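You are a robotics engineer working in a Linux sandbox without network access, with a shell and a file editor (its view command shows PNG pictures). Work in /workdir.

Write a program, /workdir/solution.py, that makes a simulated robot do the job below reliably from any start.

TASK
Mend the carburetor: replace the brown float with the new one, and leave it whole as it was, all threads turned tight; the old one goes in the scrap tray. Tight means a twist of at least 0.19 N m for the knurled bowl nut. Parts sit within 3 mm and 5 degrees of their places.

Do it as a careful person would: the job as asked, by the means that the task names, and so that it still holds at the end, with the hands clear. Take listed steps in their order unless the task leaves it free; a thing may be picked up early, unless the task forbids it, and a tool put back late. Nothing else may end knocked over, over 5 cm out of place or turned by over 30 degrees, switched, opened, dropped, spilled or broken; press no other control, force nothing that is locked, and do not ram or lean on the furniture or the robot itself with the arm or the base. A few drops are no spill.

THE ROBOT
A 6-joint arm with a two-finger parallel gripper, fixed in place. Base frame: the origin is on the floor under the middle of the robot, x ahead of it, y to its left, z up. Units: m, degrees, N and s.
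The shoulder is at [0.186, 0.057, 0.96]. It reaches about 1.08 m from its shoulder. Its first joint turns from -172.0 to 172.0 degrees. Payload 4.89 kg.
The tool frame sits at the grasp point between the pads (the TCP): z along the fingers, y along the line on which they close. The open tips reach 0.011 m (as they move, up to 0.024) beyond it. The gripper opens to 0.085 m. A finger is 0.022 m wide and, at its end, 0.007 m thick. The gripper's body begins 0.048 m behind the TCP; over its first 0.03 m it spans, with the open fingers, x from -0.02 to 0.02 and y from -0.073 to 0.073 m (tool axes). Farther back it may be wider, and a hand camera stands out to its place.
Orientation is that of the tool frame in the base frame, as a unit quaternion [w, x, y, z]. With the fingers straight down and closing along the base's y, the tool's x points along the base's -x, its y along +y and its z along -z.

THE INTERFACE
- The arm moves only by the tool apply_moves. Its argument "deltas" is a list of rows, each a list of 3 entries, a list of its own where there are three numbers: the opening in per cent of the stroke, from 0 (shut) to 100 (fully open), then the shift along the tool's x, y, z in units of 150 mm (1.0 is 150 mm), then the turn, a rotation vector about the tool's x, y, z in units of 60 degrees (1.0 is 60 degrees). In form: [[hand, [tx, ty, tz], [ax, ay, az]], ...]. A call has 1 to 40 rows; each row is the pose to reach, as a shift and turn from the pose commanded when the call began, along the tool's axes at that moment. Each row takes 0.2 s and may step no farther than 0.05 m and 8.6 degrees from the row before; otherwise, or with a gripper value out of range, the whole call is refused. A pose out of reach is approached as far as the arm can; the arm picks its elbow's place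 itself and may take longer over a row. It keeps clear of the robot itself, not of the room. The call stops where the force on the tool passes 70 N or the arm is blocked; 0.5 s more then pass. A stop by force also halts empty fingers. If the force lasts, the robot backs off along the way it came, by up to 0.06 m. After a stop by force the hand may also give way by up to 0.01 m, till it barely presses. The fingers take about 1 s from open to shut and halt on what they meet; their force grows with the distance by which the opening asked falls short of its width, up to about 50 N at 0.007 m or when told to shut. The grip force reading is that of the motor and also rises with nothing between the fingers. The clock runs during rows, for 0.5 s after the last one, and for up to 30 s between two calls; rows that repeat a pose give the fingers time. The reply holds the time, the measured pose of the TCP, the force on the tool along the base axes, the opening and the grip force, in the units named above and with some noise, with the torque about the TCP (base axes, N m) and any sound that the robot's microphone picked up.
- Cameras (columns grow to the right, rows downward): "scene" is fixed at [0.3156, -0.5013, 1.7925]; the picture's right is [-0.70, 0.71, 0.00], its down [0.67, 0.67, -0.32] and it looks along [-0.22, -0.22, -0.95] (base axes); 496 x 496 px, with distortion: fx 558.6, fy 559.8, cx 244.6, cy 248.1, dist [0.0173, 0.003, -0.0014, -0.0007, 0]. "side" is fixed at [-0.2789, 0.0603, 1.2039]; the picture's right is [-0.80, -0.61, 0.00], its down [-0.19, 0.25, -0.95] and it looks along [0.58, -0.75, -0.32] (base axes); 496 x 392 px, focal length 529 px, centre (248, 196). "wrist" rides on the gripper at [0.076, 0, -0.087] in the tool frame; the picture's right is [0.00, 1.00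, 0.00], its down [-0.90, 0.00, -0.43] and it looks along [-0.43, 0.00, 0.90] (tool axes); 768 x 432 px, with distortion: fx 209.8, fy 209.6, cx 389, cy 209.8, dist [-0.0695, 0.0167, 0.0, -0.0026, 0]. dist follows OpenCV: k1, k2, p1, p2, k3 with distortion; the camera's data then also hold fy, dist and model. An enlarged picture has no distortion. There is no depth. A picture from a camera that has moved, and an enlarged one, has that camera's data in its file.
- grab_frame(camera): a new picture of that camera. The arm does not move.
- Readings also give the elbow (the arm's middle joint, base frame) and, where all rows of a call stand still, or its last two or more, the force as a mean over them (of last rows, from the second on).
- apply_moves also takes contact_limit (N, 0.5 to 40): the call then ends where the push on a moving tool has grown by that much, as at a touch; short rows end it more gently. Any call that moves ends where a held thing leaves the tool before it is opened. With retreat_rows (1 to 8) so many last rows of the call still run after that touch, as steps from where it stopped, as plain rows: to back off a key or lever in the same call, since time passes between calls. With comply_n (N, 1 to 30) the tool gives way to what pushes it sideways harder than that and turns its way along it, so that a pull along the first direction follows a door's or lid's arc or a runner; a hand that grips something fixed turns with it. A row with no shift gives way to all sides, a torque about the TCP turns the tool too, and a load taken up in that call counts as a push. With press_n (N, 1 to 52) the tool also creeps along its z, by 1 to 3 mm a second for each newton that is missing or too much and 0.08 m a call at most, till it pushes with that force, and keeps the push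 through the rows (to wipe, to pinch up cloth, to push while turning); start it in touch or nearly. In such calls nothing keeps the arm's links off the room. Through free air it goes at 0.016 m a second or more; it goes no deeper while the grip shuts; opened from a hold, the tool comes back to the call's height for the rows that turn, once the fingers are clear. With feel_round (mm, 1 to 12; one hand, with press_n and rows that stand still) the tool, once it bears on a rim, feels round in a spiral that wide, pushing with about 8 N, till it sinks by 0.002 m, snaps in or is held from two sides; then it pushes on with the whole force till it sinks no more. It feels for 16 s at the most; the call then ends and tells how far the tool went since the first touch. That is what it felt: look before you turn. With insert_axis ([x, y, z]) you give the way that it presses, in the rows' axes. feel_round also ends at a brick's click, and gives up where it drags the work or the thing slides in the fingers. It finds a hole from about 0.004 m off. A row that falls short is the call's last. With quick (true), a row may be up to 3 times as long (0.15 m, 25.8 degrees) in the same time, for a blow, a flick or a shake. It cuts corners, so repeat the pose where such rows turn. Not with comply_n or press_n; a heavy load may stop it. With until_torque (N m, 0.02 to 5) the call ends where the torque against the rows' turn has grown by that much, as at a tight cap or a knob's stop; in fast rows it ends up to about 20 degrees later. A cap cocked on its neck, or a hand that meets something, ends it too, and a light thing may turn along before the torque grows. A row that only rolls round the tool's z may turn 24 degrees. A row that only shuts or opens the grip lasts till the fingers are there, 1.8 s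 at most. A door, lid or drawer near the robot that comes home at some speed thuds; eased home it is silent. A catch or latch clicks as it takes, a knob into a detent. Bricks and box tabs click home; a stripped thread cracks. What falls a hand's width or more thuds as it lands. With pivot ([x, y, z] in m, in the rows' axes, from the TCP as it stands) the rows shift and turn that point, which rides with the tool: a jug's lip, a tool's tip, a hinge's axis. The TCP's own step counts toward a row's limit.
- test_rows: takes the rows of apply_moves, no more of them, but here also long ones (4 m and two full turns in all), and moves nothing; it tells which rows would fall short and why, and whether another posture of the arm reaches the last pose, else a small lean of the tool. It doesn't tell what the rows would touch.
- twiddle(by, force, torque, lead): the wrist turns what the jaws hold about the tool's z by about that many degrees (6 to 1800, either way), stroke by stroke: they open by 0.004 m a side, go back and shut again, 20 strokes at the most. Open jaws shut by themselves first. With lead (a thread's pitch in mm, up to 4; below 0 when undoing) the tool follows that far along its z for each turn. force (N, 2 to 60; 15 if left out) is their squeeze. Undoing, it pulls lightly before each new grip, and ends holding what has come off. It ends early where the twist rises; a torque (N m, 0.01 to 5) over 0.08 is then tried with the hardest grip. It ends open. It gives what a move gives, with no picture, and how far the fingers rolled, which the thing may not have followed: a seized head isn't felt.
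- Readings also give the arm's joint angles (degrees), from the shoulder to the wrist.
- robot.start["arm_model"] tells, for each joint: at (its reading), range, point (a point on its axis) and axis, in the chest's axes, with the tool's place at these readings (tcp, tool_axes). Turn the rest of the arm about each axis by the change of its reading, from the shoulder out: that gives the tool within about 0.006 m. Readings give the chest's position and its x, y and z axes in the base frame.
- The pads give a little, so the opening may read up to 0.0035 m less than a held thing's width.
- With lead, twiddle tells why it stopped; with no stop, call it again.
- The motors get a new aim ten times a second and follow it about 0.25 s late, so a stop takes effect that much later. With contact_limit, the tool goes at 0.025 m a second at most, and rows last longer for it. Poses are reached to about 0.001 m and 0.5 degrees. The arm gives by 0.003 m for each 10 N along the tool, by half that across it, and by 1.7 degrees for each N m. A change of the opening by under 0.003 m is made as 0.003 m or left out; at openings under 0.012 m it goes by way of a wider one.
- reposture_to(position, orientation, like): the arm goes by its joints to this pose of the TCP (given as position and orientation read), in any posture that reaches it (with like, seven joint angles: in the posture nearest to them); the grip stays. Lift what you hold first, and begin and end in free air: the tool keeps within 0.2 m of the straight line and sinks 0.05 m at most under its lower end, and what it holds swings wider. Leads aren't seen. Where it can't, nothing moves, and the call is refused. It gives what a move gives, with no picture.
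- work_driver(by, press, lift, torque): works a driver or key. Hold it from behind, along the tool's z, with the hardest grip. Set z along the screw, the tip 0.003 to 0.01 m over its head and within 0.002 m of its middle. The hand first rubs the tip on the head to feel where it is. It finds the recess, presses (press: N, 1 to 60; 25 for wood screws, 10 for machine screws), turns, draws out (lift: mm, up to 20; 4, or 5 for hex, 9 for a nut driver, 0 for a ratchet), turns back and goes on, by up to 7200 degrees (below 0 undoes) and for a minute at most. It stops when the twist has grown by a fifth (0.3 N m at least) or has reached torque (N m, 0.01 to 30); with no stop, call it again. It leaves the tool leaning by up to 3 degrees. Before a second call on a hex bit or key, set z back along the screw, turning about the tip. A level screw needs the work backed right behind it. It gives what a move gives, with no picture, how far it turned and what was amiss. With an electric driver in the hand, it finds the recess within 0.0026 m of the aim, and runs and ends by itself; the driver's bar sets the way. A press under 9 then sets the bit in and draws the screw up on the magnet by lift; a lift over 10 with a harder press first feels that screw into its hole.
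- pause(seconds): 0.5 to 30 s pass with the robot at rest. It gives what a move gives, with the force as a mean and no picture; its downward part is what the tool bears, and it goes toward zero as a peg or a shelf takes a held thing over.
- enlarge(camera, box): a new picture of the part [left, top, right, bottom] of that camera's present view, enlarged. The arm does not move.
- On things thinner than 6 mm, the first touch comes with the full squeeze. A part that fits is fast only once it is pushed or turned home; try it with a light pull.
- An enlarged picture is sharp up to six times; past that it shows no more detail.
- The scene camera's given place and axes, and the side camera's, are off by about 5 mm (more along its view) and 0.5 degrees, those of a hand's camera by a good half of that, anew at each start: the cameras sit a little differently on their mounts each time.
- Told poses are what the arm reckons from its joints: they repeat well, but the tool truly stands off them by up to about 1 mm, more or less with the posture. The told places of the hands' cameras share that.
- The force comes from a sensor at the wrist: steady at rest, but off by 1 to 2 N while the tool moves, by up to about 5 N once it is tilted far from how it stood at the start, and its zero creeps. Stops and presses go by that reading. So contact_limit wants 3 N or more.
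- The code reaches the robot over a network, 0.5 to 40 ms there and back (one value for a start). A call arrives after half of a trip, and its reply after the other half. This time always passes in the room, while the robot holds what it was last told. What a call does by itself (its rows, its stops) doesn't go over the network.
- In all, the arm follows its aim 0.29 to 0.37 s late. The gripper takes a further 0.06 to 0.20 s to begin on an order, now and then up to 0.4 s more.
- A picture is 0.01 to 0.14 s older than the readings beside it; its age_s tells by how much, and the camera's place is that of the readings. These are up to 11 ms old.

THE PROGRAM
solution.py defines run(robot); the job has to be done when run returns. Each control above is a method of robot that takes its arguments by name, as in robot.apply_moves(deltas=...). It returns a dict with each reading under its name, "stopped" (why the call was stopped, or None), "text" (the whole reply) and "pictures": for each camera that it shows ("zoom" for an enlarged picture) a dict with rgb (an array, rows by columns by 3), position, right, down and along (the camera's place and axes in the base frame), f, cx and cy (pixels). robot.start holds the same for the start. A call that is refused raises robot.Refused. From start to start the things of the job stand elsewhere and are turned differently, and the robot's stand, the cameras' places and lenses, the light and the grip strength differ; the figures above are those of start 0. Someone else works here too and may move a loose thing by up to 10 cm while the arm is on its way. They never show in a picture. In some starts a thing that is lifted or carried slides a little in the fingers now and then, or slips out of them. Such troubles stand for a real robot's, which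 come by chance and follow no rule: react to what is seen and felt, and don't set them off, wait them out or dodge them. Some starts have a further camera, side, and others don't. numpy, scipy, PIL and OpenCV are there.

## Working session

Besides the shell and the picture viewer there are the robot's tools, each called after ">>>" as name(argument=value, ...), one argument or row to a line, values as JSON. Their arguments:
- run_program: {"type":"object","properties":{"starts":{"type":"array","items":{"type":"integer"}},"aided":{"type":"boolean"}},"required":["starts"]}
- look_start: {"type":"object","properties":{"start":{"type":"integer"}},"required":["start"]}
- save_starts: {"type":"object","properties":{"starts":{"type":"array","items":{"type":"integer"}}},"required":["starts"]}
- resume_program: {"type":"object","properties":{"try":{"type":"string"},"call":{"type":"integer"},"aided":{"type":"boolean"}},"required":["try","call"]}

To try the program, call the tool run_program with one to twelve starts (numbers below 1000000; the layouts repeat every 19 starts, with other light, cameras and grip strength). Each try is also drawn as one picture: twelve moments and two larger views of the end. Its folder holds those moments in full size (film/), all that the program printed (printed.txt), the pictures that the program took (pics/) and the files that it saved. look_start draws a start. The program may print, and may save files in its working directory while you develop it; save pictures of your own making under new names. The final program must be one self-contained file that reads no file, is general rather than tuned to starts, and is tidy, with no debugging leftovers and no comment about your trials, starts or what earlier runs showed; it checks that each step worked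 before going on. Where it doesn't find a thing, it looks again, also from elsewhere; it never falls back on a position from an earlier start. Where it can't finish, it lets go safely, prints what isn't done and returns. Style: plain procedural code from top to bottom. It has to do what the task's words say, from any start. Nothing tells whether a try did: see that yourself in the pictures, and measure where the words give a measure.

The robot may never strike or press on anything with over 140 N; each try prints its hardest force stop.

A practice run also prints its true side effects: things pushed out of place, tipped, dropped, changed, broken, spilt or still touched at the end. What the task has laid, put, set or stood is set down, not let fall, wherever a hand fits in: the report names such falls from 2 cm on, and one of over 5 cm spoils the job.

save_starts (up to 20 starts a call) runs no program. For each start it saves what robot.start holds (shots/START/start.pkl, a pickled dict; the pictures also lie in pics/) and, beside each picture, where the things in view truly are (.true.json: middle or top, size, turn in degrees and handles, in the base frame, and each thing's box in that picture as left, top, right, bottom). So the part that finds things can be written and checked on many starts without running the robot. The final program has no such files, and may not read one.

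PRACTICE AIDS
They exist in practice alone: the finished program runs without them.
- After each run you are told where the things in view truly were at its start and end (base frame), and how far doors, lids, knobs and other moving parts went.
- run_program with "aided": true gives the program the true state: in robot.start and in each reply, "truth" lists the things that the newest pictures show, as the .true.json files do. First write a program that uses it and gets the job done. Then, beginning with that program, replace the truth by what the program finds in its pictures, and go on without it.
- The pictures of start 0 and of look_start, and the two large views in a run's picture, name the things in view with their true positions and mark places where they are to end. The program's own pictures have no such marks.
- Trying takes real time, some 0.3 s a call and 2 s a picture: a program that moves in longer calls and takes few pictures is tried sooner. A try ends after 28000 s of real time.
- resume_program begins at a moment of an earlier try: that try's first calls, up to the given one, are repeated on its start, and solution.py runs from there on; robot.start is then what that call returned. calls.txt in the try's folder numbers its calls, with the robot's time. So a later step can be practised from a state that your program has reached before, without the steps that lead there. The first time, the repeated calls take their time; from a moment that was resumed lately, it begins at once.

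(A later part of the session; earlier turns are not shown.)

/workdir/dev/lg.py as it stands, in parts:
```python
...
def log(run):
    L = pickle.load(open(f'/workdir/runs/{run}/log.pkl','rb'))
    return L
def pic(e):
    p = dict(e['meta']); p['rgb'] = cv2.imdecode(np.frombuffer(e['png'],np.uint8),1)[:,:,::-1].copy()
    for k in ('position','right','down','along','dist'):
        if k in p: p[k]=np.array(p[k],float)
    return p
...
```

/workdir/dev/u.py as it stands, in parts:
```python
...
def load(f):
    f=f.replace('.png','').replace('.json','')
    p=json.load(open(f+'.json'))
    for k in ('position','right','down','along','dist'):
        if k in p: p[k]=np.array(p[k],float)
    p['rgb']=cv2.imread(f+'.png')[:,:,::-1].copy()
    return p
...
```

View /tmp/m1.png

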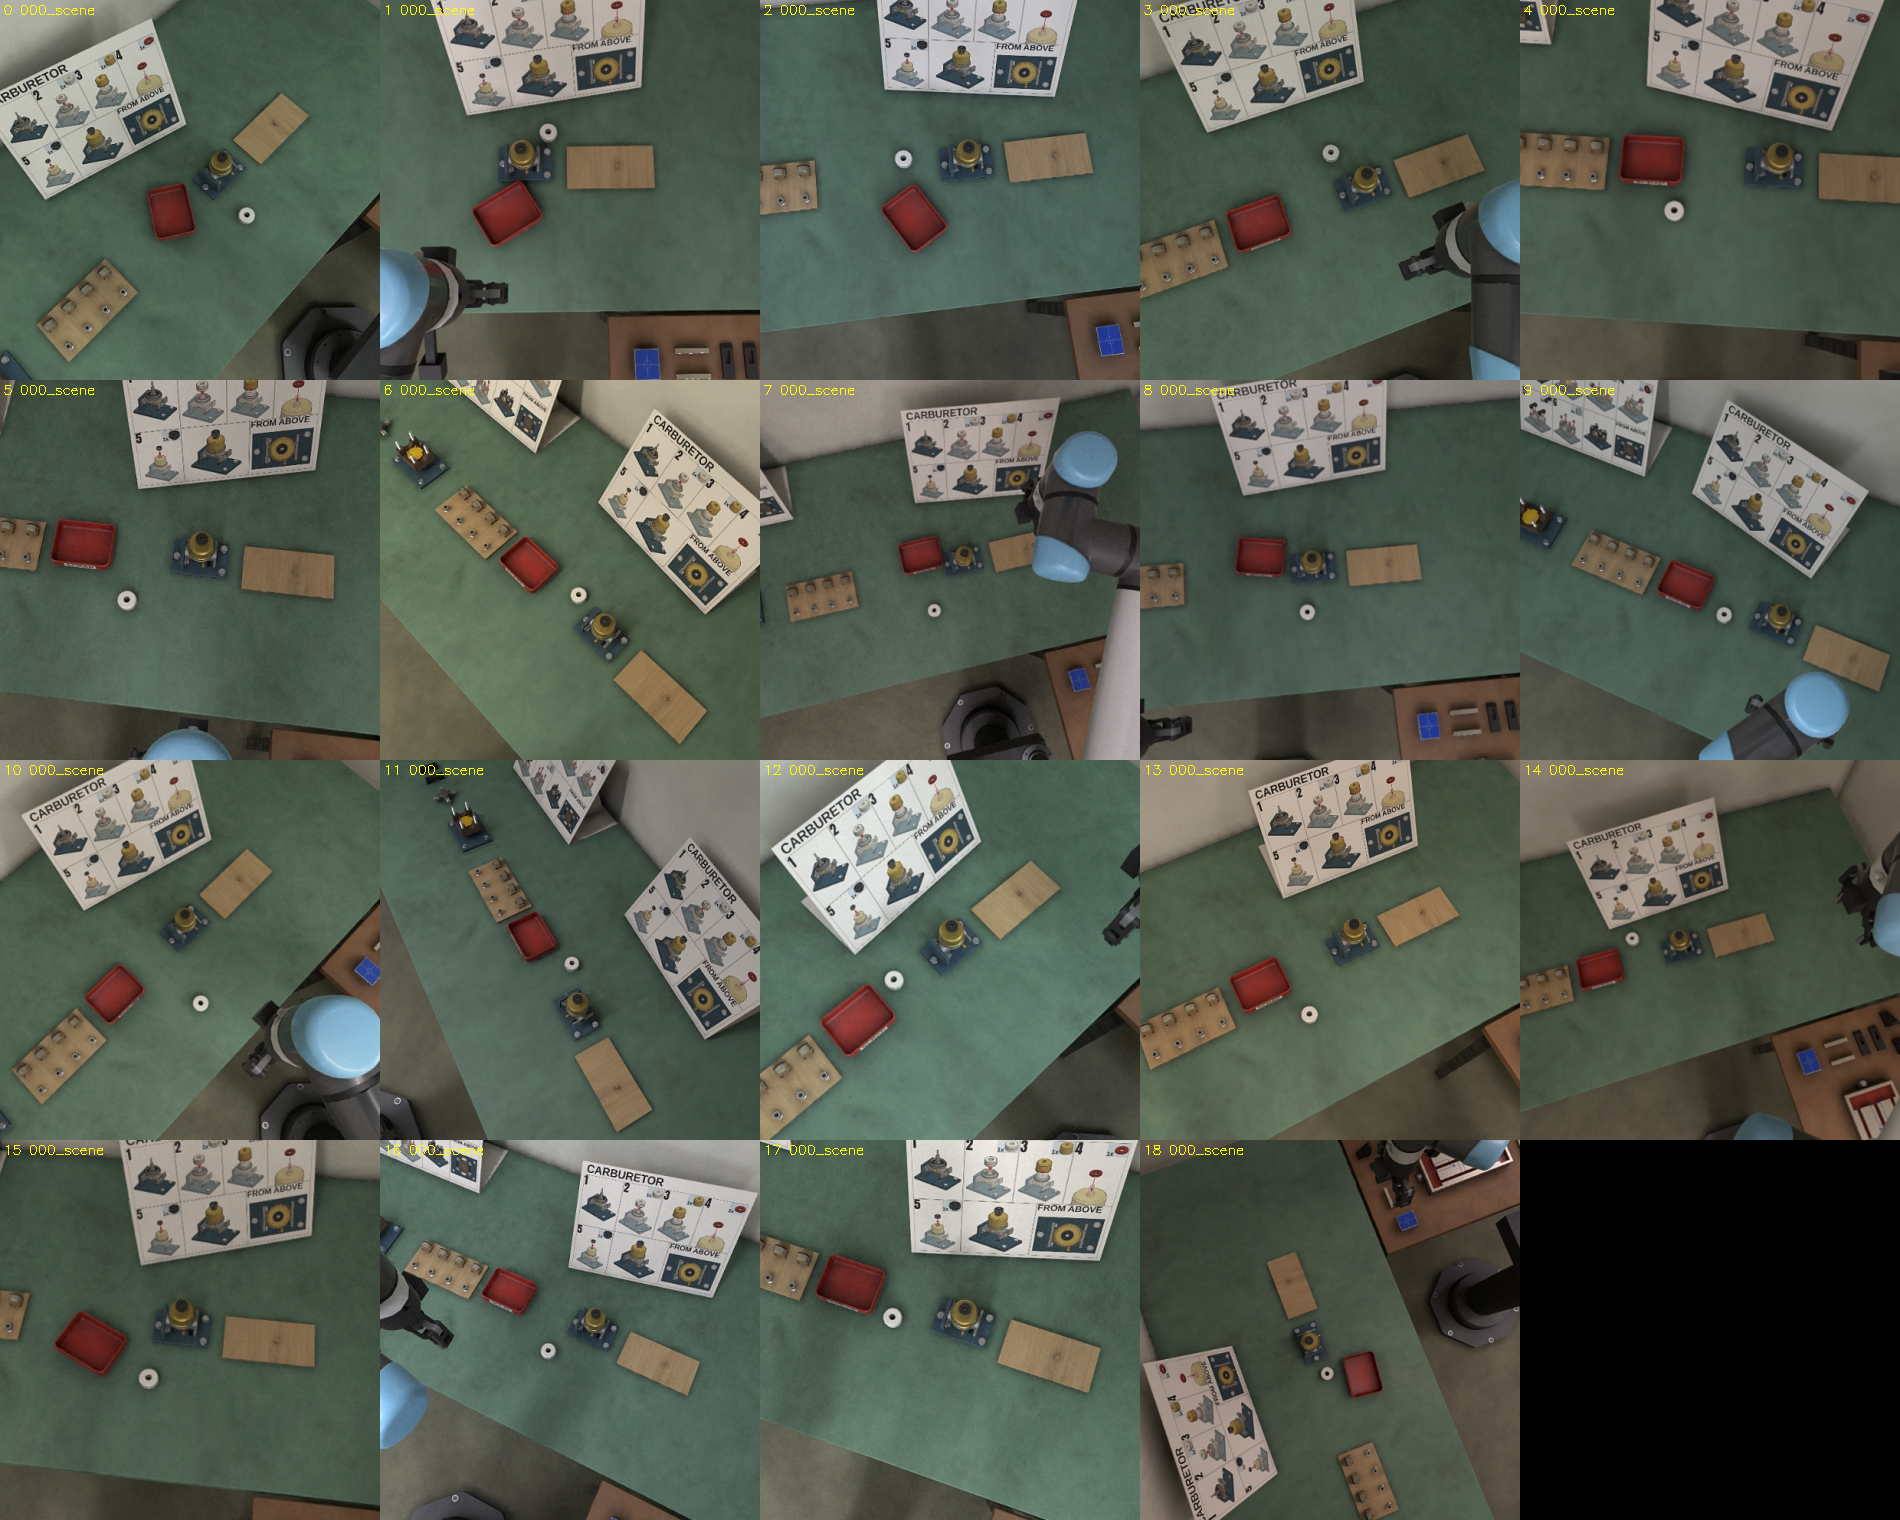

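```bash
cd /workdir && python dev/lg.py 4 480 'survey|near|around|tray' 014_start8 014_start18 && python - <<'E'
import sys; sys.path.insert(0,'dev')
from lg import *
L=log('014_start8')
for i,e in enumerate(L): print(i,e['tag'],e['cam'],pic(e)['rgb'].shape,round(e['meta']['f']),e['p'])
E
```

```text
18
0 start scene (496, 496, 3) 501 [0.5476 0.0704 1.068 ]
1 start wrist (432, 768, 3) 210 [0.5476 0.0704 1.068 ]
2 carb scene (496, 496, 3) 2996 [0.5476 0.0704 1.068 ]
3 survey wrist (432, 768, 3) 210 [ 0.7787 -0.1928  1.0402]
4 survey wrist (435, 768, 3) 1245 [ 0.7787 -0.1928  1.0402]
5 survey scene (496, 496, 3) 501 [ 0.7787 -0.1928  1.0402]
6 near wrist (435, 768, 3) 1038 [ 0.856  -0.2143  0.9297]
7 calib wrist (435, 768, 3) 1040 [ 0.8758 -0.2193  0.9107]
8 around wrist (432, 768, 3) 210 [ 0.8758 -0.2193  0.9107]
9 calib wrist (435, 768, 3) 1032 [ 0.8758 -0.2196  0.9101]
10 around wrist (432, 768, 3) 210 [ 0.8758 -0.2196  0.9101]
11 calib wrist (435, 768, 3) 1039 [ 0.8758 -0.2199  0.9103]
12 around wrist (432, 768, 3) 210 [ 0.8758 -0.2199  0.9103]
13 over knurled bowl nut wrist (435, 768, 3) 823 [ 0.8757 -0.2191  0.9106]
14 down knurled bowl nut wrist (435, 768, 3) 1027 [ 0.8755 -0.2198  0.8751]
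15 gripped knurled bowl nut wrist (435, 768, 3) 1027 [ 0.8754 -0.22    0.8753]
16 off wrist (435, 768, 3) 1029 [ 0.8747 -0.2203  0.8889]
17 carry knurled bowl nut wrist (435, 768, 3) 817 [ 0.8747 -0.2204  0.9101]
18 carry knurled bowl nut wrist (435, 768, 3) 817 [ 0.7676 -0.1188  0.9103]
19 low knurled bowl nut wrist (435, 768, 3) 817 [ 0.7676 -0.1192  0.7955]
20 placed knurled bowl nut wrist (435, 768, 3) 817 [ 0.7677 -0.1191  0.7708]
21 left knurled bowl nut wrist (435, 768, 3) 823 [ 0.7675 -0.119   0.8102]
22 over red sealing washer wrist (435, 768, 3) 823 [ 0.8748 -0.2198  0.9096]
23 down red sealing washer wrist (435, 768, 3) 1028 [ 0.8752 -0.2199  0.8658]
24 gripped red sealing washer wrist (435, 768, 3) 1034 [ 0.8752 -0.22    0.8659]
25 carry red sealing washer wrist (435, 768, 3) 817 [ 0.8752 -0.2201  0.9101]
26 carry red sealing washer wrist (435, 768, 3) 817 [ 0.7131 -0.3215  0.9106]
27 low red sealing washer wrist (435, 768, 3) 817 [ 0.7135 -0.3216  0.7878]
28 placed red sealing washer wrist (435, 768, 3) 817 [ 0.7133 -0.3217  0.7634]
29 left red sealing washer wrist (435, 768, 3) 822 [ 0.7131 -0.3214  0.7976]
30 over float bowl wrist (435, 768, 3) 823 [ 0.8755 -0.2192  0.9095]
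31 down float bowl wrist (435, 768, 3) 1025 [ 0.8751 -0.2198  0.8387]
32 gripped float bowl wrist (435, 768, 3) 1025 [ 0.875  -0.2198  0.8389]
33 carry float bowl wrist (435, 768, 3) 817 [ 0.8753 -0.2195  0.9098]
34 carry float bowl wrist (435, 768, 3) 817 [ 0.7855 -0.0507  0.9097]
35 low float bowl wrist (435, 768, 3) 817 [ 0.7855 -0.0508  0.795 ]
36 placed float bowl wrist (435, 768, 3) 817 [ 0.7854 -0.0508  0.7711]
37 left float bowl wrist (435, 768, 3) 823 [ 0.785  -0.0508  0.8312]
38 tray scene (496, 496, 3) 501 [ 0.785  -0.0508  0.8312]
39 tray wrist (432, 768, 3) 210 [ 0.785  -0.0508  0.8312]
40 over brown float wrist (435, 768, 3) 822 [ 0.8751 -0.2199  0.9105]
41 down brown float wrist (435, 768, 3) 1026 [ 0.8752 -0.2202  0.8404]
42 gripped brown float wrist (435, 768, 3) 1026 [ 0.8752 -0.2202  0.8404]
43 carry brown float wrist (435, 768, 3) 817 [ 0.8753 -0.2201  0.9097]
44 carry brown float wrist (435, 768, 3) 817 [ 0.9158 -0.0778  0.9089]
45 low brown float wrist (435, 768, 3) 817 [ 0.9156 -0.0786  0.7974]
46 placed brown float wrist (435, 768, 3) 817 [ 0.9154 -0.0785  0.7722]
47 left brown float wrist (435, 768, 3) 823 [ 0.9153 -0.0785  0.8186]
48 bare wrist (435, 768, 3) 1034 [ 0.8744 -0.2201  0.9096]
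49 high new float wrist (432, 768, 3) 210 [ 0.7536 -0.1938  0.9109]
50 over new float wrist (435, 768, 3) 823 [ 0.754  -0.194   0.8202]
51 down new float wrist (435, 768, 3) 1026 [ 0.7537 -0.1944  0.7684]
52 gripped new float wrist (435, 768, 3) 1026 [ 0.7537 -0.1943  0.7685]
53 carry new float wrist (435, 768, 3) 817 [ 0.7538 -0.1939  0.9105]
54 carry new float wrist (435, 768, 3) 817 [ 0.8746 -0.2196  0.9101]
55 placed new float wrist (435, 768, 3) 817 [ 0.8747 -0.2202  0.8404]
56 left new float wrist (435, 768, 3) 823 [ 0.8748 -0.2202  0.8868]
57 high float bowl wrist (432, 768, 3) 210 [ 0.7854 -0.0511  0.9096]
58 over float bowl wrist (435, 768, 3) 823 [ 0.786  -0.0511  0.8355]
59 down float bowl wrist (435, 768, 3) 1032 [ 0.7846 -0.051   0.7711]
60 gripped float bowl wrist (435, 768, 3) 1032 [ 0.7846 -0.051   0.7712]
61 carry float bowl wrist (435, 768, 3) 817 [ 0.7844 -0.0509  0.91  ]
62 carry float bowl wrist (435, 768, 3) 817 [ 0.875  -0.22    0.9102]
63 placed float bowl wrist (435, 768, 3) 817 [ 0.875  -0.2201  0.839 ]
64 left float bowl wrist (435, 768, 3) 823 [ 0.8748 -0.2199  0.8987]
65 high red sealing washer wrist (432, 768, 3) 210 [ 0.7129 -0.3214  0.911 ]
66 over red sealing washer wrist (435, 768, 3) 823 [ 0.7129 -0.3212  0.8034]
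67 down red sealing washer wrist (435, 768, 3) 1034 [ 0.7132 -0.322   0.7629]
68 gripped red sealing washer wrist (435, 768, 3) 1028 [ 0.7132 -0.322   0.7632]
69 carry red sealing washer wrist (435, 768, 3) 817 [ 0.7127 -0.3216  0.9099]
70 carry red sealing washer wrist (435, 768, 3) 817 [ 0.8754 -0.2195  0.9098]
71 placed red sealing washer wrist (435, 768, 3) 817 [ 0.8751 -0.2198  0.8672]
72 left red sealing washer wrist (435, 768, 3) 822 [ 0.8749 -0.2196  0.9017]
73 high knurled bowl nut wrist (432, 768, 3) 210 [ 0.7667 -0.1186  0.9101]
74 over knurled bowl nut wrist (435, 768, 3) 823 [ 0.7674 -0.1191  0.8152]
75 down knurled bowl nut wrist (435, 768, 3) 1027 [ 0.7674 -0.1193  0.7675]
76 gripped knurled bowl nut wrist (435, 768, 3) 1027 [ 0.7674 -0.1193  0.7675]
77 carry knurled bowl nut wrist (435, 768, 3) 817 [ 0.7675 -0.1194  0.9098]
78 carry knurled bowl nut wrist (435, 768, 3) 817 [ 0.8746 -0.2202  0.91  ]
79 placed knurled bowl nut wrist (435, 768, 3) 817 [ 0.8748 -0.2202  0.8802]
80 screw wrist (435, 768, 3) 1033 [ 0.8747 -0.2199  0.8793]
81 screw wrist (435, 768, 3) 1033 [ 0.8752 -0.22    0.8776]
82 screw wrist (435, 768, 3) 1025 [ 0.8747 -0.2201  0.8754]
83 screw wrist (435, 768, 3) 1025 [ 0.8743 -0.2199  0.8737]
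84 screw wrist (435, 768, 3) 1032 [ 0.8754 -0.2201  0.8731]
85 end wrist (435, 768, 3) 1033 [ 0.8747 -0.2199  0.9097]
86 end scene (496, 496, 3) 501 [ 0.7779 -0.1939  0.9993]
```

View /tmp/m1.png

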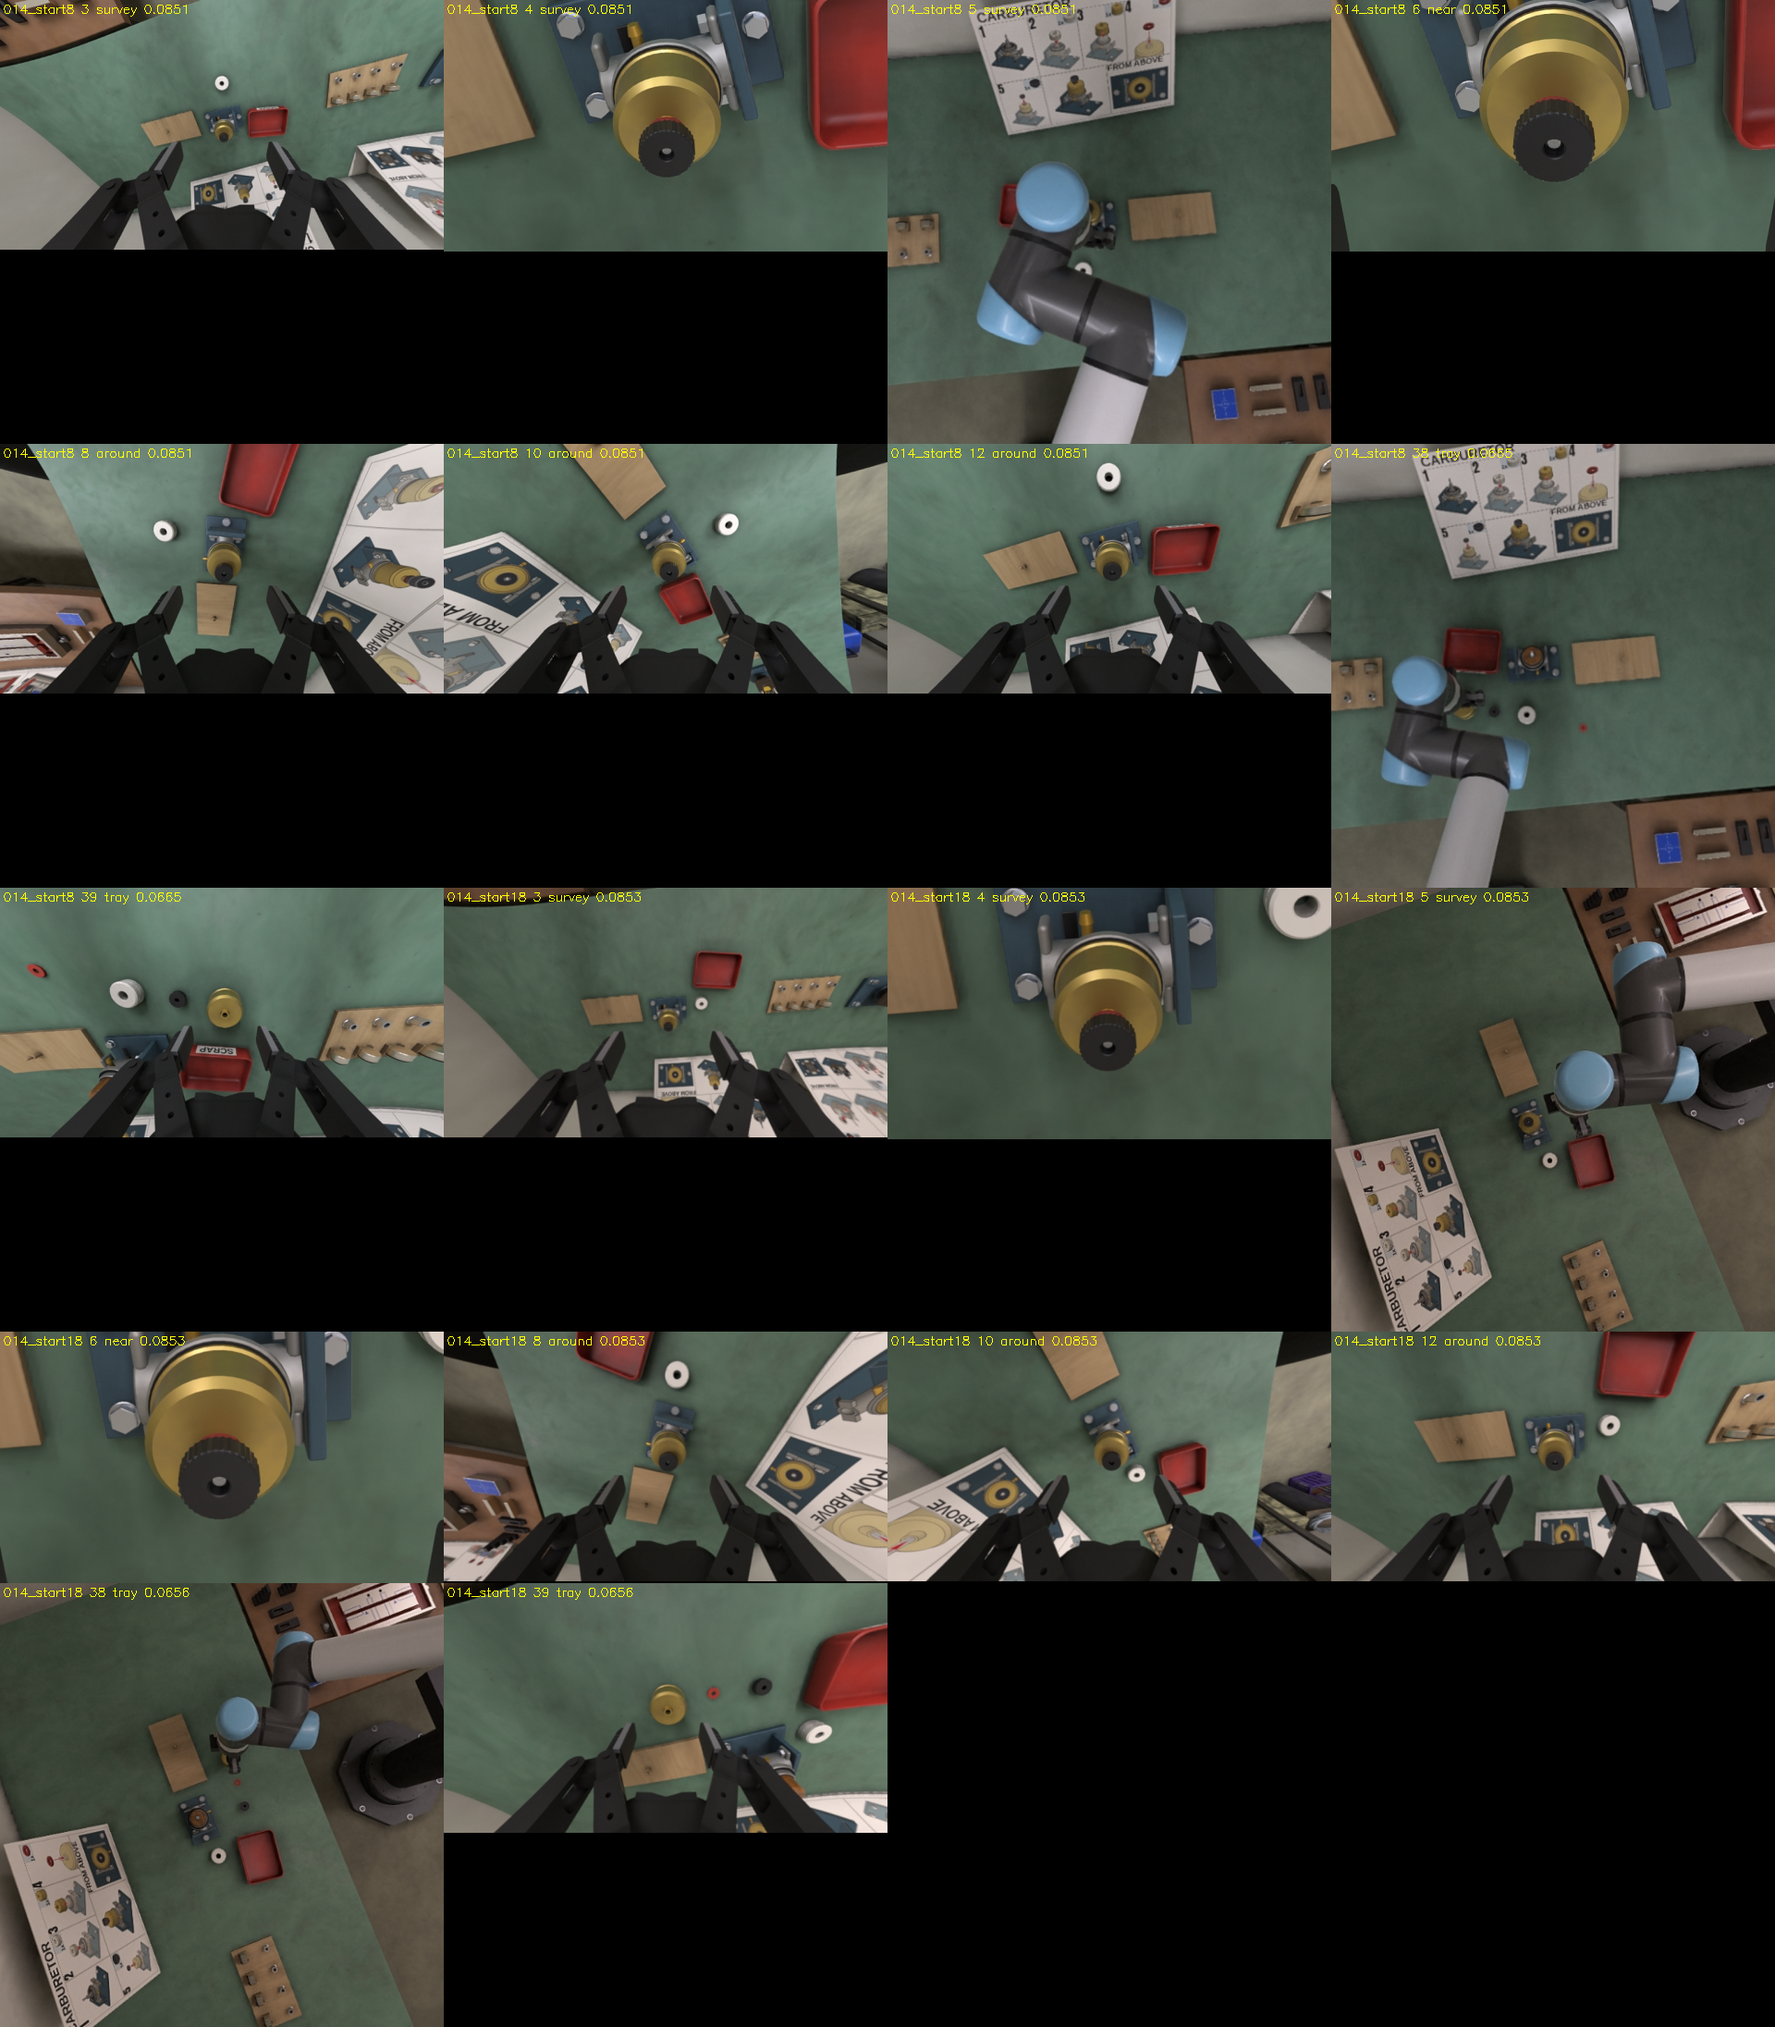

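```bash
cd /workdir && python - <<'E'
import pickle, numpy as np
np.set_printoptions(precision=4, suppress=True, linewidth=200)
for i in range(19):
    d=pickle.load(open(f'shots/{i}/start.pkl','rb')); w=d['pictures']['wrist']; s=d['pictures']['scene']
    print(i, np.array(w['dist']), round(w['f']), round(w['cx']), round(w['cy']), w['rgb'].shape[:2], np.array(s['position']), round(s['f']), np.array(s.get('dist',0)))
print(d.keys(), w.keys())
E
cat dev/e11.py; grep -h twiddle runs/014_start8/out.txt | cut -c1-600 | sed -n '1p;4,5p;9,12p'; sed -n 1,12p runs/011_start3/printed.txt | cut -c1-260
```

```text
0 [-0.0695  0.0167  0.     -0.0026  0.    ] 210 389 210 (432, 768) [ 0.3156 -0.5013  1.7925] 559 [ 0.0173  0.003  -0.0014 -0.0007  0.    ]
1 [-0.0695  0.0167  0.     -0.0026  0.    ] 210 389 210 (432, 768) [ 0.6385 -0.1616  1.731 ] 579 [ 0.0173  0.003  -0.0014 -0.0007  0.    ]
2 [-0.0695  0.0167  0.     -0.0026  0.    ] 210 389 210 (432, 768) [ 0.5593 -0.1269  1.8109] 611 [ 0.0173  0.003  -0.0014 -0.0007  0.    ]
3 [-0.0695  0.0167  0.     -0.0026  0.    ] 210 389 210 (432, 768) [0.5467 0.1024 1.7128] 542 [ 0.0173  0.003  -0.0014 -0.0007  0.    ]
4 [-0.0695  0.0167  0.     -0.0026  0.    ] 210 389 210 (432, 768) [ 0.4647 -0.0447  1.7554] 647 [ 0.0173  0.003  -0.0014 -0.0007  0.    ]
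5 [-0.0695  0.0167  0.     -0.0026  0.    ] 210 389 210 (432, 768) [ 0.4474 -0.1854  1.7889] 647 [ 0.0173  0.003  -0.0014 -0.0007  0.    ]
6 [-0.0695  0.0167  0.     -0.0026  0.    ] 210 389 210 (432, 768) [-0.1494 -0.5602  1.7819] 561 [ 0.0173  0.003  -0.0014 -0.0007  0.    ]
7 [-0.0695  0.0167  0.     -0.0026  0.    ] 210 389 210 (432, 768) [ 0.0682 -0.5862  1.7585] 412 [ 0.0173  0.003  -0.0014 -0.0007  0.    ]
8 [-0.0695  0.0167  0.     -0.0026  0.    ] 210 389 210 (432, 768) [ 0.641  -0.2442  1.8019] 501 [ 0.0173  0.003  -0.0014 -0.0007  0.    ]
9 [-0.0695  0.0167  0.     -0.0026  0.    ] 210 389 210 (432, 768) [ 0.4085 -0.0501  2.0503] 669 [ 0.0173  0.003  -0.0014 -0.0007  0.    ]
10 [-0.0695  0.0167  0.     -0.0026  0.    ] 210 389 210 (432, 768) [0.6638 0.1052 1.7656] 502 [ 0.0173  0.003  -0.0014 -0.0007  0.    ]
11 [-0.0695  0.0167  0.     -0.0026  0.    ] 210 389 210 (432, 768) [ 0.6897 -0.3996  1.7698] 523 [ 0.0173  0.003  -0.0014 -0.0007  0.    ]
12 [-0.0695  0.0167  0.     -0.0026  0.    ] 210 389 210 (432, 768) [0.4931 0.1833 1.7039] 586 [ 0.0173  0.003  -0.0014 -0.0007  0.    ]
13 [-0.0695  0.0167  0.     -0.0026  0.    ] 210 389 210 (432, 768) [0.4155 0.107  1.8312] 588 [ 0.0173  0.003  -0.0014 -0.0007  0.    ]
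14 [-0.0695  0.0167  0.     -0.0026  0.    ] 210 389 210 (432, 768) [-0.0008 -0.5181  1.741 ] 429 [ 0.0173  0.003  -0.0014 -0.0007  0.    ]
15 [-0.0695  0.0167  0.     -0.0026  0.    ] 210 389 210 (432, 768) [ 0.3533 -0.2346  1.8007] 669 [ 0.0173  0.003  -0.0014 -0.0007  0.    ]
16 [-0.0695  0.0167  0.     -0.0026  0.    ] 210 389 210 (432, 768) [ 0.4554 -0.2758  1.75  ] 511 [ 0.0173  0.003  -0.0014 -0.0007  0.    ]
17 [-0.0695  0.0167  0.     -0.0026  0.    ] 210 389 210 (432, 768) [ 0.6358 -0.1752  1.774 ] 633 [ 0.0173  0.003  -0.0014 -0.0007  0.    ]
18 [-0.0695  0.0167  0.     -0.0026  0.    ] 210 389 210 (432, 768) [0.8527 0.0011 1.8327] 446 [ 0.0173  0.003  -0.0014 -0.0007  0.    ]
dict_keys(['stopped', 'text', 'clock', 'position', 'orientation', 'wrist_force', 'moment', 'finger_gap', 'gripper_force', 'joint angles', 'elbow', 'chest position', 'chest axes', 'pictures', 'arm_model']) dict_keys(['position', 'right', 'down', 'along', 'f', 'cx', 'cy', 'fy', 'dist', 'model', 'age_s', 'rgb'])
def run(robot):
    init(robot, 0.016/0.085*100)
    Z = np.array([0,0,1.0])
    R0 = down_R(0)
    P = np.array([0.66,-0.13,0])
    move(S['cp']+Z*0.01, R0)
    move(P+Z*S['cp'][2], R0)
    move(P+Z*0.775, R0)
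    zoom_at('wrist', P+Z*0.752, 6); tr()
    move(P+Z*0.758, R0, step=0.002, contact_limit=3)
    zoom_at('wrist', P+Z*0.742, 6); tr()
    zoom_at('side', P+Z*0.75, 6)
    zc = S['p'][2]
    grip(0.026)
    zoom_at('wrist', P+Z*0.742, 6); tr()
    move(P+Z*0.80, R0)
    zoom_at('wrist', P+Z*0.742, 6); tr()
    for lift in (0.0, 0.001, 0.002):
        move(P+Z*0.770, R0)
        move(P+Z*0.758, R0, step=0.002, contact_limit=3)
        move(S['cp']+Z*lift, R0)
        zoom_at('side', P+Z*0.75, 6)
        grip(0.016)
        zoom_at('side', P+Z*0.75, 6)
        move(P+Z*0.79, R0)
        zoom_at('wrist', P+Z*0.767, 6); tr()
        move(P+Z*0.770, R0)
        move(P+Z*0.758, R0, step=0.002, contact_limit=3)
        grip(0.026)
        move(P+Z*0.79, R0)
        zoom_at('wrist', P+Z*0.742, 6); tr()
twiddle | clock: 89.7; position: [0.8748, -0.2199, 0.878]; orientation: [0.005, 0.134, 0.991, -0.007]; wrist_force: [-0.3, 0.2, 0.3]; mean force: [-0.24, 0.22, 0.22]; moment: [0.0, -0.05, -0.01]; finger_gap: 0.036; gripper_force: 0.0; joint angles: [-24.1, 55.0, 0.0, 47.6, 103.3, 90.6, -8.6]; fingers rolled: -720.0; strokes: 6 
twiddle | clock: 237.5; position: [0.8747, -0.2203, 0.8889]; orientation: [0.0, 0.886, -0.463, -0.001]; wrist_force: [-0.9, 0.1, -0.1]; moment: [0.02, -0.12, -0.03]; finger_gap: 0.0241; gripper_force: 45.6; joint angles: [-24.2, 55.1, 0.0, 45.5, 100.4, 90.1, -149.1]; fingers rolled: -140.0; strokes: 2; stopped: it has come off its thread and is still held | stopped
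twiddle | clock: 464.5; position: [0.8746, -0.2199, 0.8793]; orientation: [0.002, 0.131, 0.991, -0.002]; wrist_force: [-0.2, 0.5, 0.3]; mean force: [-0.04, 0.42, 0.25]; moment: [-0.04, -0.03, 0.01]; finger_gap: 0.036; gripper_force: 0.0; joint angles: [-24.2, 55.2, 0.0, 46.8, 102.2, 90.1, -9.1]; fingers rolled: 540.0; strokes: 5 
twiddle | clock: 606.4; position: [0.8744, -0.2199, 0.8737]; orientation: [0.0, 0.321, 0.947, -0.001]; wrist_force: [0.0, 0.1, 0.1]; mean force: [0.03, 0.08, 0.3]; moment: [0.02, 0.0, -0.02]; finger_gap: 0.036; gripper_force: 0.1; joint angles: [-24.2, 55.5, 0.0, 47.1, 102.7, 90.2, 13.2]; fingers rolled: 9.0; strokes: 2; stopped: the twist at the wrist rose to the torque asked for | stopped
-2 -18.3 [-0.02, -0.07, -0.04] [-0.2, 1.5, 0.8] [-88.0] None None []
-2 -20.4 [-0.09, -0.05, -0.03] [-0.4, 1.9, 0.9] [-86.0] None None []
-2 -22.4 [-0.12, -0.04, -0.03] [-0.2, 1.0, 0.1] [-84.0] None None []
-2 -24.4 [-0.23, -0.06, 0.0] [-0.1, 0.6, 0.3] [-82.0] None None []
-2 -26.1 [0.06, 0.03, -0.05] [0.3, -0.6, 0.0] [-80.0] None None []
-2 -28.3 [0.03, 0.03, -0.05] [0.1, -0.3, 0.2] [-78.0] None None []
-2 -30.3 [-0.01, -0.06, -0.02] [-0.4, 0.2, 0.4] [-76.0] None None []
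-2 -32.3 [-0.01, 0.05, -0.02] [0.4, 0.1, 0.2] [-74.0] None None []
-2 -34.2 [-0.02, 0.03, -0.01] [0.2, 0.2, 0.5] [-72.0] None None []
-2 -36.3 [0.01, -0.02, -0.01] [-0.1, 0.0, 0.1] [-70.0] None None []
-2 -38.4 [0.01, -0.01, -0.01] [-0.1, 0.0, 0.2] [-68.0] None None []
-2 -40.2 [-0.08, -0.01, -0.01] [-0.1, 0.5, 0.2] [-66.0] None None []
```

```bash
cd /workdir && cat dev/dims3.py; grep -h -i "left the\|DROPPED" runs/01[34]*/out.txt | cut -c1-500 | head; grep -h "would" runs/*/printed.txt | cut -c1-400 | head -8
```

```text
from dims import *
NUT=[(3,0),(7.2,0),(7.2,5.5),(12.3,6),(12.3,14.3),(11.8,15),(3.25,15),(3.25,14.8)]
WASH=[(3.5,0),(9,0),(9,3),(3.5,3)]
BOWL=[(24,0),(26.5,0),(26.5,1.8),(25.4,3.3),(25.4,28.3),(22.5,32),(6.5,32),(5.4,36),(3.5,36),(3.5,30),(24,28)]
FLOAT=[(6.6,0),(18,0),(20,2),(20,18),(18,20),(7.5,20),(6.6,19)]
def sh(p,h,rims): return make_shape([up(p,-h/2)],up(rims,-h/2))
Hh={'knurled bowl nut':15,'red sealing washer':3,'float bowl':36,'new float':20,'brown float':20}
SEAT={'knurled bowl nut':39,'red sealing washer':36,'float bowl':0,'new float':4,'brown float':4}
SH={'knurled bowl nut':sh(NUT,15,NUT[3:6]+NUT[7:]),'red sealing washer':sh(WASH,3,WASH),'float bowl':sh(BOWL,36,BOWL[2:9]),'new float':sh(FLOAT,20,FLOAT),'brown float':sh(FLOAT,20,FLOAT)}
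if __name__=='__main__':
  cal=pickle.load(open('/tmp/cal.pkl','rb'))
  items=[]
  for name,shape in SH.items():
    obs=[]; obs2=[]
    for run in RUNS:
        L=log(run); C,err=cal[run]
        for i,e in enumerate(L):
            w=e['tag'].split(' ',1)
            if len(w)<2 or w[1]!=name or w[0] not in('over','left','down','gripped'): continue
            t={t['name']:t for t in e['truth']}.get(name)
            if not t or t['tilt']>1: continue
            T=np.array(t['centre']); v=remounted(view(e),err)
            if T[2]<0.8: T[2]=0.74+Hh[name]/2000+0.004*(name=='brown float')
            else: T[2]=0.808+(SEAT[name]+Hh[name]/2)/1000
            if abs(T[2]-t['centre'][2])>0.0007: continue
            c,a,q,_=fit(shape,v,T,UP,0.002,0.001,0)
            d=c-v['origin']; c=v['origin']+d*(T[2]-v['origin'][2])/d[2]
            c,a,q,_=refine(shape,[v],c,UP,[0.002,0.002],(0.7,0.5,0.5))
            if q>0.5: (obs if T[2]<0.8 else obs2).append((v,c,a))
            if name.startswith('red') and run in('014_start9','013_start4') and w[0] in('gripped','down') and T[2]<0.8: 
                u=project(v,c).astype(int); items.append((v['rgb'][u[1]-90:u[1]+90,u[0]-100:u[0]+100]*2,'')); items.append((draw(v,shape,c,a)[u[1]-90:u[1]+90,u[0]-100:u[0]+100],e['tag']+' %.2f'%q))
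    print(name,len(obs),len(obs2))
    ring_stats(shape,obs); print('   stud'); ring_stats(shape,obs2)
  sheet(items,'/tmp/m1.png',4,490)
move | clock: 231.0; position: [0.7459, -0.1014, 0.794]; orientation: [0.008, 0.073, 0.997, -0.001]; wrist_force: [0.1, 0.6, 1.1]; moment: [-0.08, 0.0, 0.02]; finger_gap: 0.0201; gripper_force: 0.0; joint angles: [-19.6, 40.3, 0.0, 89.4, 130.5, 89.9, -11.1]; stopped in row 6: the held thing left the tool; the commanded pose is now the measured one | stopped
DROPPED late knurled bowl nut
DROPPED red sealing washer chest axes: [[1.0, 0.0, 0.0], [0.0, 1.0, 0.0], [0.0, 0.0, 1.0]]
move | clock: 4.6; position: [-0.0198, -0.667, 0.9902]; orientation: [0.036, 0.707, 0.706, -0.036]; wrist_force: [0.1, -0.2, 0.5]; moment: [0.03, 0.03, -0.02]; finger_gap: 0.0851; gripper_force: 0.0; joint angles: [-109.0, 22.7, 0.0, 86.8, 115.1, 88.1, -18.8]; elbow: [0.0129, -0.1569, 1.352]; out of reach, approached as far as the arm can: row 1 (row 1: the arm would meet the robot's body; short b
move | clock: 5.6; position: [-0.02, -0.6669, 0.9902]; orientation: [0.036, 0.707, 0.705, -0.038]; wrist_force: [-0.4, 0.2, 0.4]; moment: [-0.02, -0.04, -0.02]; finger_gap: 0.0851; gripper_force: 0.0; joint angles: [-109.0, 22.7, 0.0, 86.9, 115.2, 88.1, -18.8]; elbow: [0.0129, -0.1569, 1.352]; out of reach, approached as far as the arm can: row 1 (row 1: the arm would meet the robot's body; short 
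move | clock: 11.5; position: [-0.0441, -0.6914, 0.9404]; orientation: [0.053, 0.704, 0.706, -0.054]; wrist_force: [0.0, -0.4, 0.3]; moment: [0.06, -0.01, -0.02]; finger_gap: 0.0851; gripper_force: 0.2; joint angles: [-110.7, 27.7, 0.0, 88.2, 124.1, 87.0, -20.5]; elbow: [-0.0028, -0.1871, 1.3361]; out of reach, approached as far as the arm can: row 4 (row 4: the arm would meet the robot's body; sh
{'stopped': None, 'text': 'would fall short: row 2 (row 2: joint 3 at its end (1 is at the shoulder); short by 0.35 m and 0.0 degrees; no clear posture reaches the last pose from here)', 'would fall short': 'row 2 (row 2: joint 3 at its end (1 is at the shoulder); short by 0.35 m and 0.0 degrees; no clear posture reaches the last pose from here)', 'truth': [{'name': 'new float', 'centre': [0.883, 
would fall short: row 1, 2 (row 1: joint 3 at its end (1 is at the shoulder); short by 0.035 m and 0.0 degrees; no clear posture reaches the last pose from here; it does with the tool turned by [-21.0, -21.0, 0.0] degrees about the base axes)
```

```bash
cd /workdir && grep -ho "stopped in row.*" runs/01[34]*/out.txt | sed 's/row [0-9]*/row N/; s/[0-9.]* N/X N/g' | sort | uniq -c; cat dev/e10.py | head -50; cut -c1-200 runs/010_start0/printed.txt | head -90; grep -h "out of reach" runs/014_start7/out.txt | cut -c1-600 | head -5; head -c 1500 runs/014_start7/out.txt
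```

```text
     69 stopped in rowX N: the force on the tool changed by as much as was asked; the commanded pose now lies on the row's line, as far along as the tool got | stopped
      1 stopped in rowX N: the held thing left the tool; the commanded pose is now the measured one | stopped
def run(robot):
    init(robot, 0)
    def roll(a):
        r = robot.apply_moves(deltas=[[0,[0,0,0],[0,0,a/60]]]*3)
        y = [t['yaw'] for t in r['truth'] if 'bowl nut' in t['name']]
        print(a, r['joint angles'][-1], r['moment'], r['wrist_force'], y, r['stopped'], r.get('sound'), [l for l in r['text'].split('\n') if 'hear' in l or 'sound' in l or 'crack' in l])
        return r
    for i in range(22): roll(-2)
    for i in range(45): roll(3)
    print(robot.pause(seconds=0.5)['text'])
move | clock: 3.2; position: [0.0998, -0.7002, 0.9796]; orientation: [-0.001, 0.706, 0.708, 0.002]; wrist_force: [-0.4, -0.7, 0.7]; moment: [0.12, -0.01, -0.03]; finger_gap: 0.0851; gripper_force: 0.1
z3 [0.2 0.  0.1] [ 0.  -0.2 -0. ]
z3 [0.2 0.  0. ] [ 0.  -0.2 -0. ]
z3 [ 0.2  0.  -0.1] [ 0.  -0.2 -0. ]
z20 [-0.1 -0.1 -0.3] [ 0.  -0.2 -0. ]
z20 [-0.1 -0.1 -0.5] [ 0.  -0.2 -0. ]
z20 [-0.1 -0.1 -0.2] [ 0.  -0.2 -0. ]
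x20 [-0.1 -0.1  0.2] [-0.1 -0.1 -0. ]
x20 [ 0.  -0.1 -0.1] [-0.1 -0.1 -0. ]
x20 [0.2 0.3 0.1] [-0.1 -0.1 -0. ]
x-20 [ 0.3 -0.2 -0.2] [ 0.  -0.2 -0. ]
x-20 [ 0.1  0.2 -0.8] [ 0.  -0.2 -0. ]
x-20 [ 0.4  0.1 -0.7] [ 0.  -0.2 -0. ]
y20 [ 0.2  0.4 -0.5] [ 0.  -0.2 -0. ]
y20 [-0.1  0.1 -0.5] [ 0.  -0.2 -0. ]
y20 [ 0.  -0.2 -0.3] [ 0.  -0.2 -0. ]
y-20 [ 0.   0.  -0.4] [ 0.  -0.2 -0. ]
y-20 [-0.1  0.5 -0.5] [ 0.  -0.2 -0. ]
y-20 [-0.1  0.3 -0.6] [ 0.  -0.2 -0. ]
yaw [-0.2  0.3 -0.6] [-0.  -0.2  0.3]
yaw [-0.2  0.2 -0.7] [ 0.  -0.2 -0. ]
yaw [-0.4  0.1 -0.2] [ 0.  -0.2 -0. ]
tilt [ 0.   0.1 -0.5] [-0.1 -0.2  0.2]
tilt [ 0.1  0.1 -0.6] [ 0.1 -0.2  0.2]
tilt [ 0.7 -0.2 -0.5] [ 0.1 -0.4  0.2]
x3 [ 0.4 -0.2 -0.4] [ 0.1 -0.4  0.2]
x3 [ 0.5 -0.2 -0.1] [ 0.1 -0.4  0.2]
x3 [ 0.3 -0.2 -0.2] [ 0.1 -0.4  0.2]
y3 [ 0.3 -0.3 -0.2] [ 0.1 -0.4  0.2]
y3 [ 0.3 -0.2 -0.3] [ 0.1 -0.4  0.2]
y3 [ 0.2 -0.2 -0.4] [ 0.1 -0.4  0.2]
loop [-0.  -0.1  0.1] [ 0.2 -0.2  0.2]
loop [ 0.   0.  -0.1] [ 0.2 -0.3  0. ]
loop [0.4 0.1 0.1] [ 0.2 -0.2  0.2]
loop [ 0.2  0.2 -0.5] [ 0.2 -0.3  0. ]
move | clock: 63.0; position: [0.1497, -0.7, 0.92]; orientation: [-0.001, 0.707, 0.707, -0.001]; wrist_force: [0.4, -0.4, 0.4]; moment: [0.05, 0.08, 0.0]; finger_gap: 0.0851; gripper_force: 0.1; joint
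z 0.92
-0.50  B B B B B B B . . .
-0.55  B B B B B B B . . .
-0.60  B B B B B B B . . .
-0.65  B B B B B B B . . .
-0.70  B B B B B B . . . .
-0.75  . . . . . . . . . .
-0.80  . . . . . . . . . .
-0.85  R R . . . . . . . .
-0.90  R R R R R R R . . .
-0.95  R R R R R R R R R R
z 0.78
-0.50  B B B B B B B B . .
-0.55  B B B B B B B . . .
-0.60  B B B B B B B . . .
-0.65  B B B B B . . . . .
-0.70  . . . . . . . . . .
-0.75  . . . . . . . . . .
-0.80  . . . . . . . . . .
-0.85  R . . . . . . . . .
-0.90  R R R R . . . . . .
-0.95  R R R R R R R R R R
would fall short: row 1, 2 (row 1: joint 3 at its end (1 is at the shoulder); short by 0.035 m and 0.0 degrees; no clear posture reaches the last pose from here; it does with the tool turned by [-21.0
move | clock: 3.1; position: [-0.0091, -0.6751, 1.0398]; orientation: [0.003, 0.743, 0.669, -0.001]; wrist_force: [-0.3, -0.4, -0.2]; moment: [0.05, -0.05, 0.01]; finger_gap: 0.0851; gripper_force: 0.0; joint angles: [-107.3, 24.7, 0.0, 74.8, 99.8, 89.8, -11.3] 
move | clock: 4.7; position: [-0.0172, -0.7554, 0.9306]; orientation: [0.003, 0.742, 0.67, 0.0]; wrist_force: [0.2, -0.6, -0.2]; moment: [0.09, 0.02, 0.0]; finger_gap: 0.0851; gripper_force: 0.1; joint angles: [-106.1, 39.8, 0.0, 67.2, 107.1, 89.8, -10.2] 
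move | clock: 7.1; position: [-0.0197, -0.7748, 0.9099]; orientation: [0.0, 0.992, 0.123, 0.001]; wrist_force: [0.3, -0.6, -0.1]; moment: [0.08, 0.04, 0.01]; finger_gap: 0.0851; gripper_force: 0.0; joint angles: [-105.8, 43.6, 0.0, 63.6, 107.1, 90.0, 60.1] 
move | clock: 11.4; position: [-0.0194, -0.7755, 0.9104]; orientation: [0.0, 0.223, 0.975, 0.002]; wrist_force: [0.0, -0.2, -0.5]; moment: [0.04, 0.01, 0.01]; finger_gap: 0.0851; gripper_force: 0.0; joint angles: [-105.8, 43.7, 0.0, 63.3, 106.8, 89.9, -80.0] 
move | clock: 13.9; position: [-0.0193, -0.7756, 0.9104]; orientation: [0.001, 0.743, 0.669, 0.0]; wrist_force: [0.2, -0.1, 0.0]; moment: [0.01, 0.03, -0.01]; finger_gap: 0.0851; gripper_force: 0.1; joint angles: [-105.8, 43.6, 0.0, 63.5, 107.1, 89.9, -9.8] 
[-0.02  -0.775  0.   ] [array([ 0.0743, -0.5435,  0.    ]), array([ 0.1439, -0.5506,  0.    ])]
move | clock: 15.6; position: [-0.0193, -0.7756, 0.9105]; orientation: [0.001, 0.743, 0.67, 0.0]; wrist_for
```

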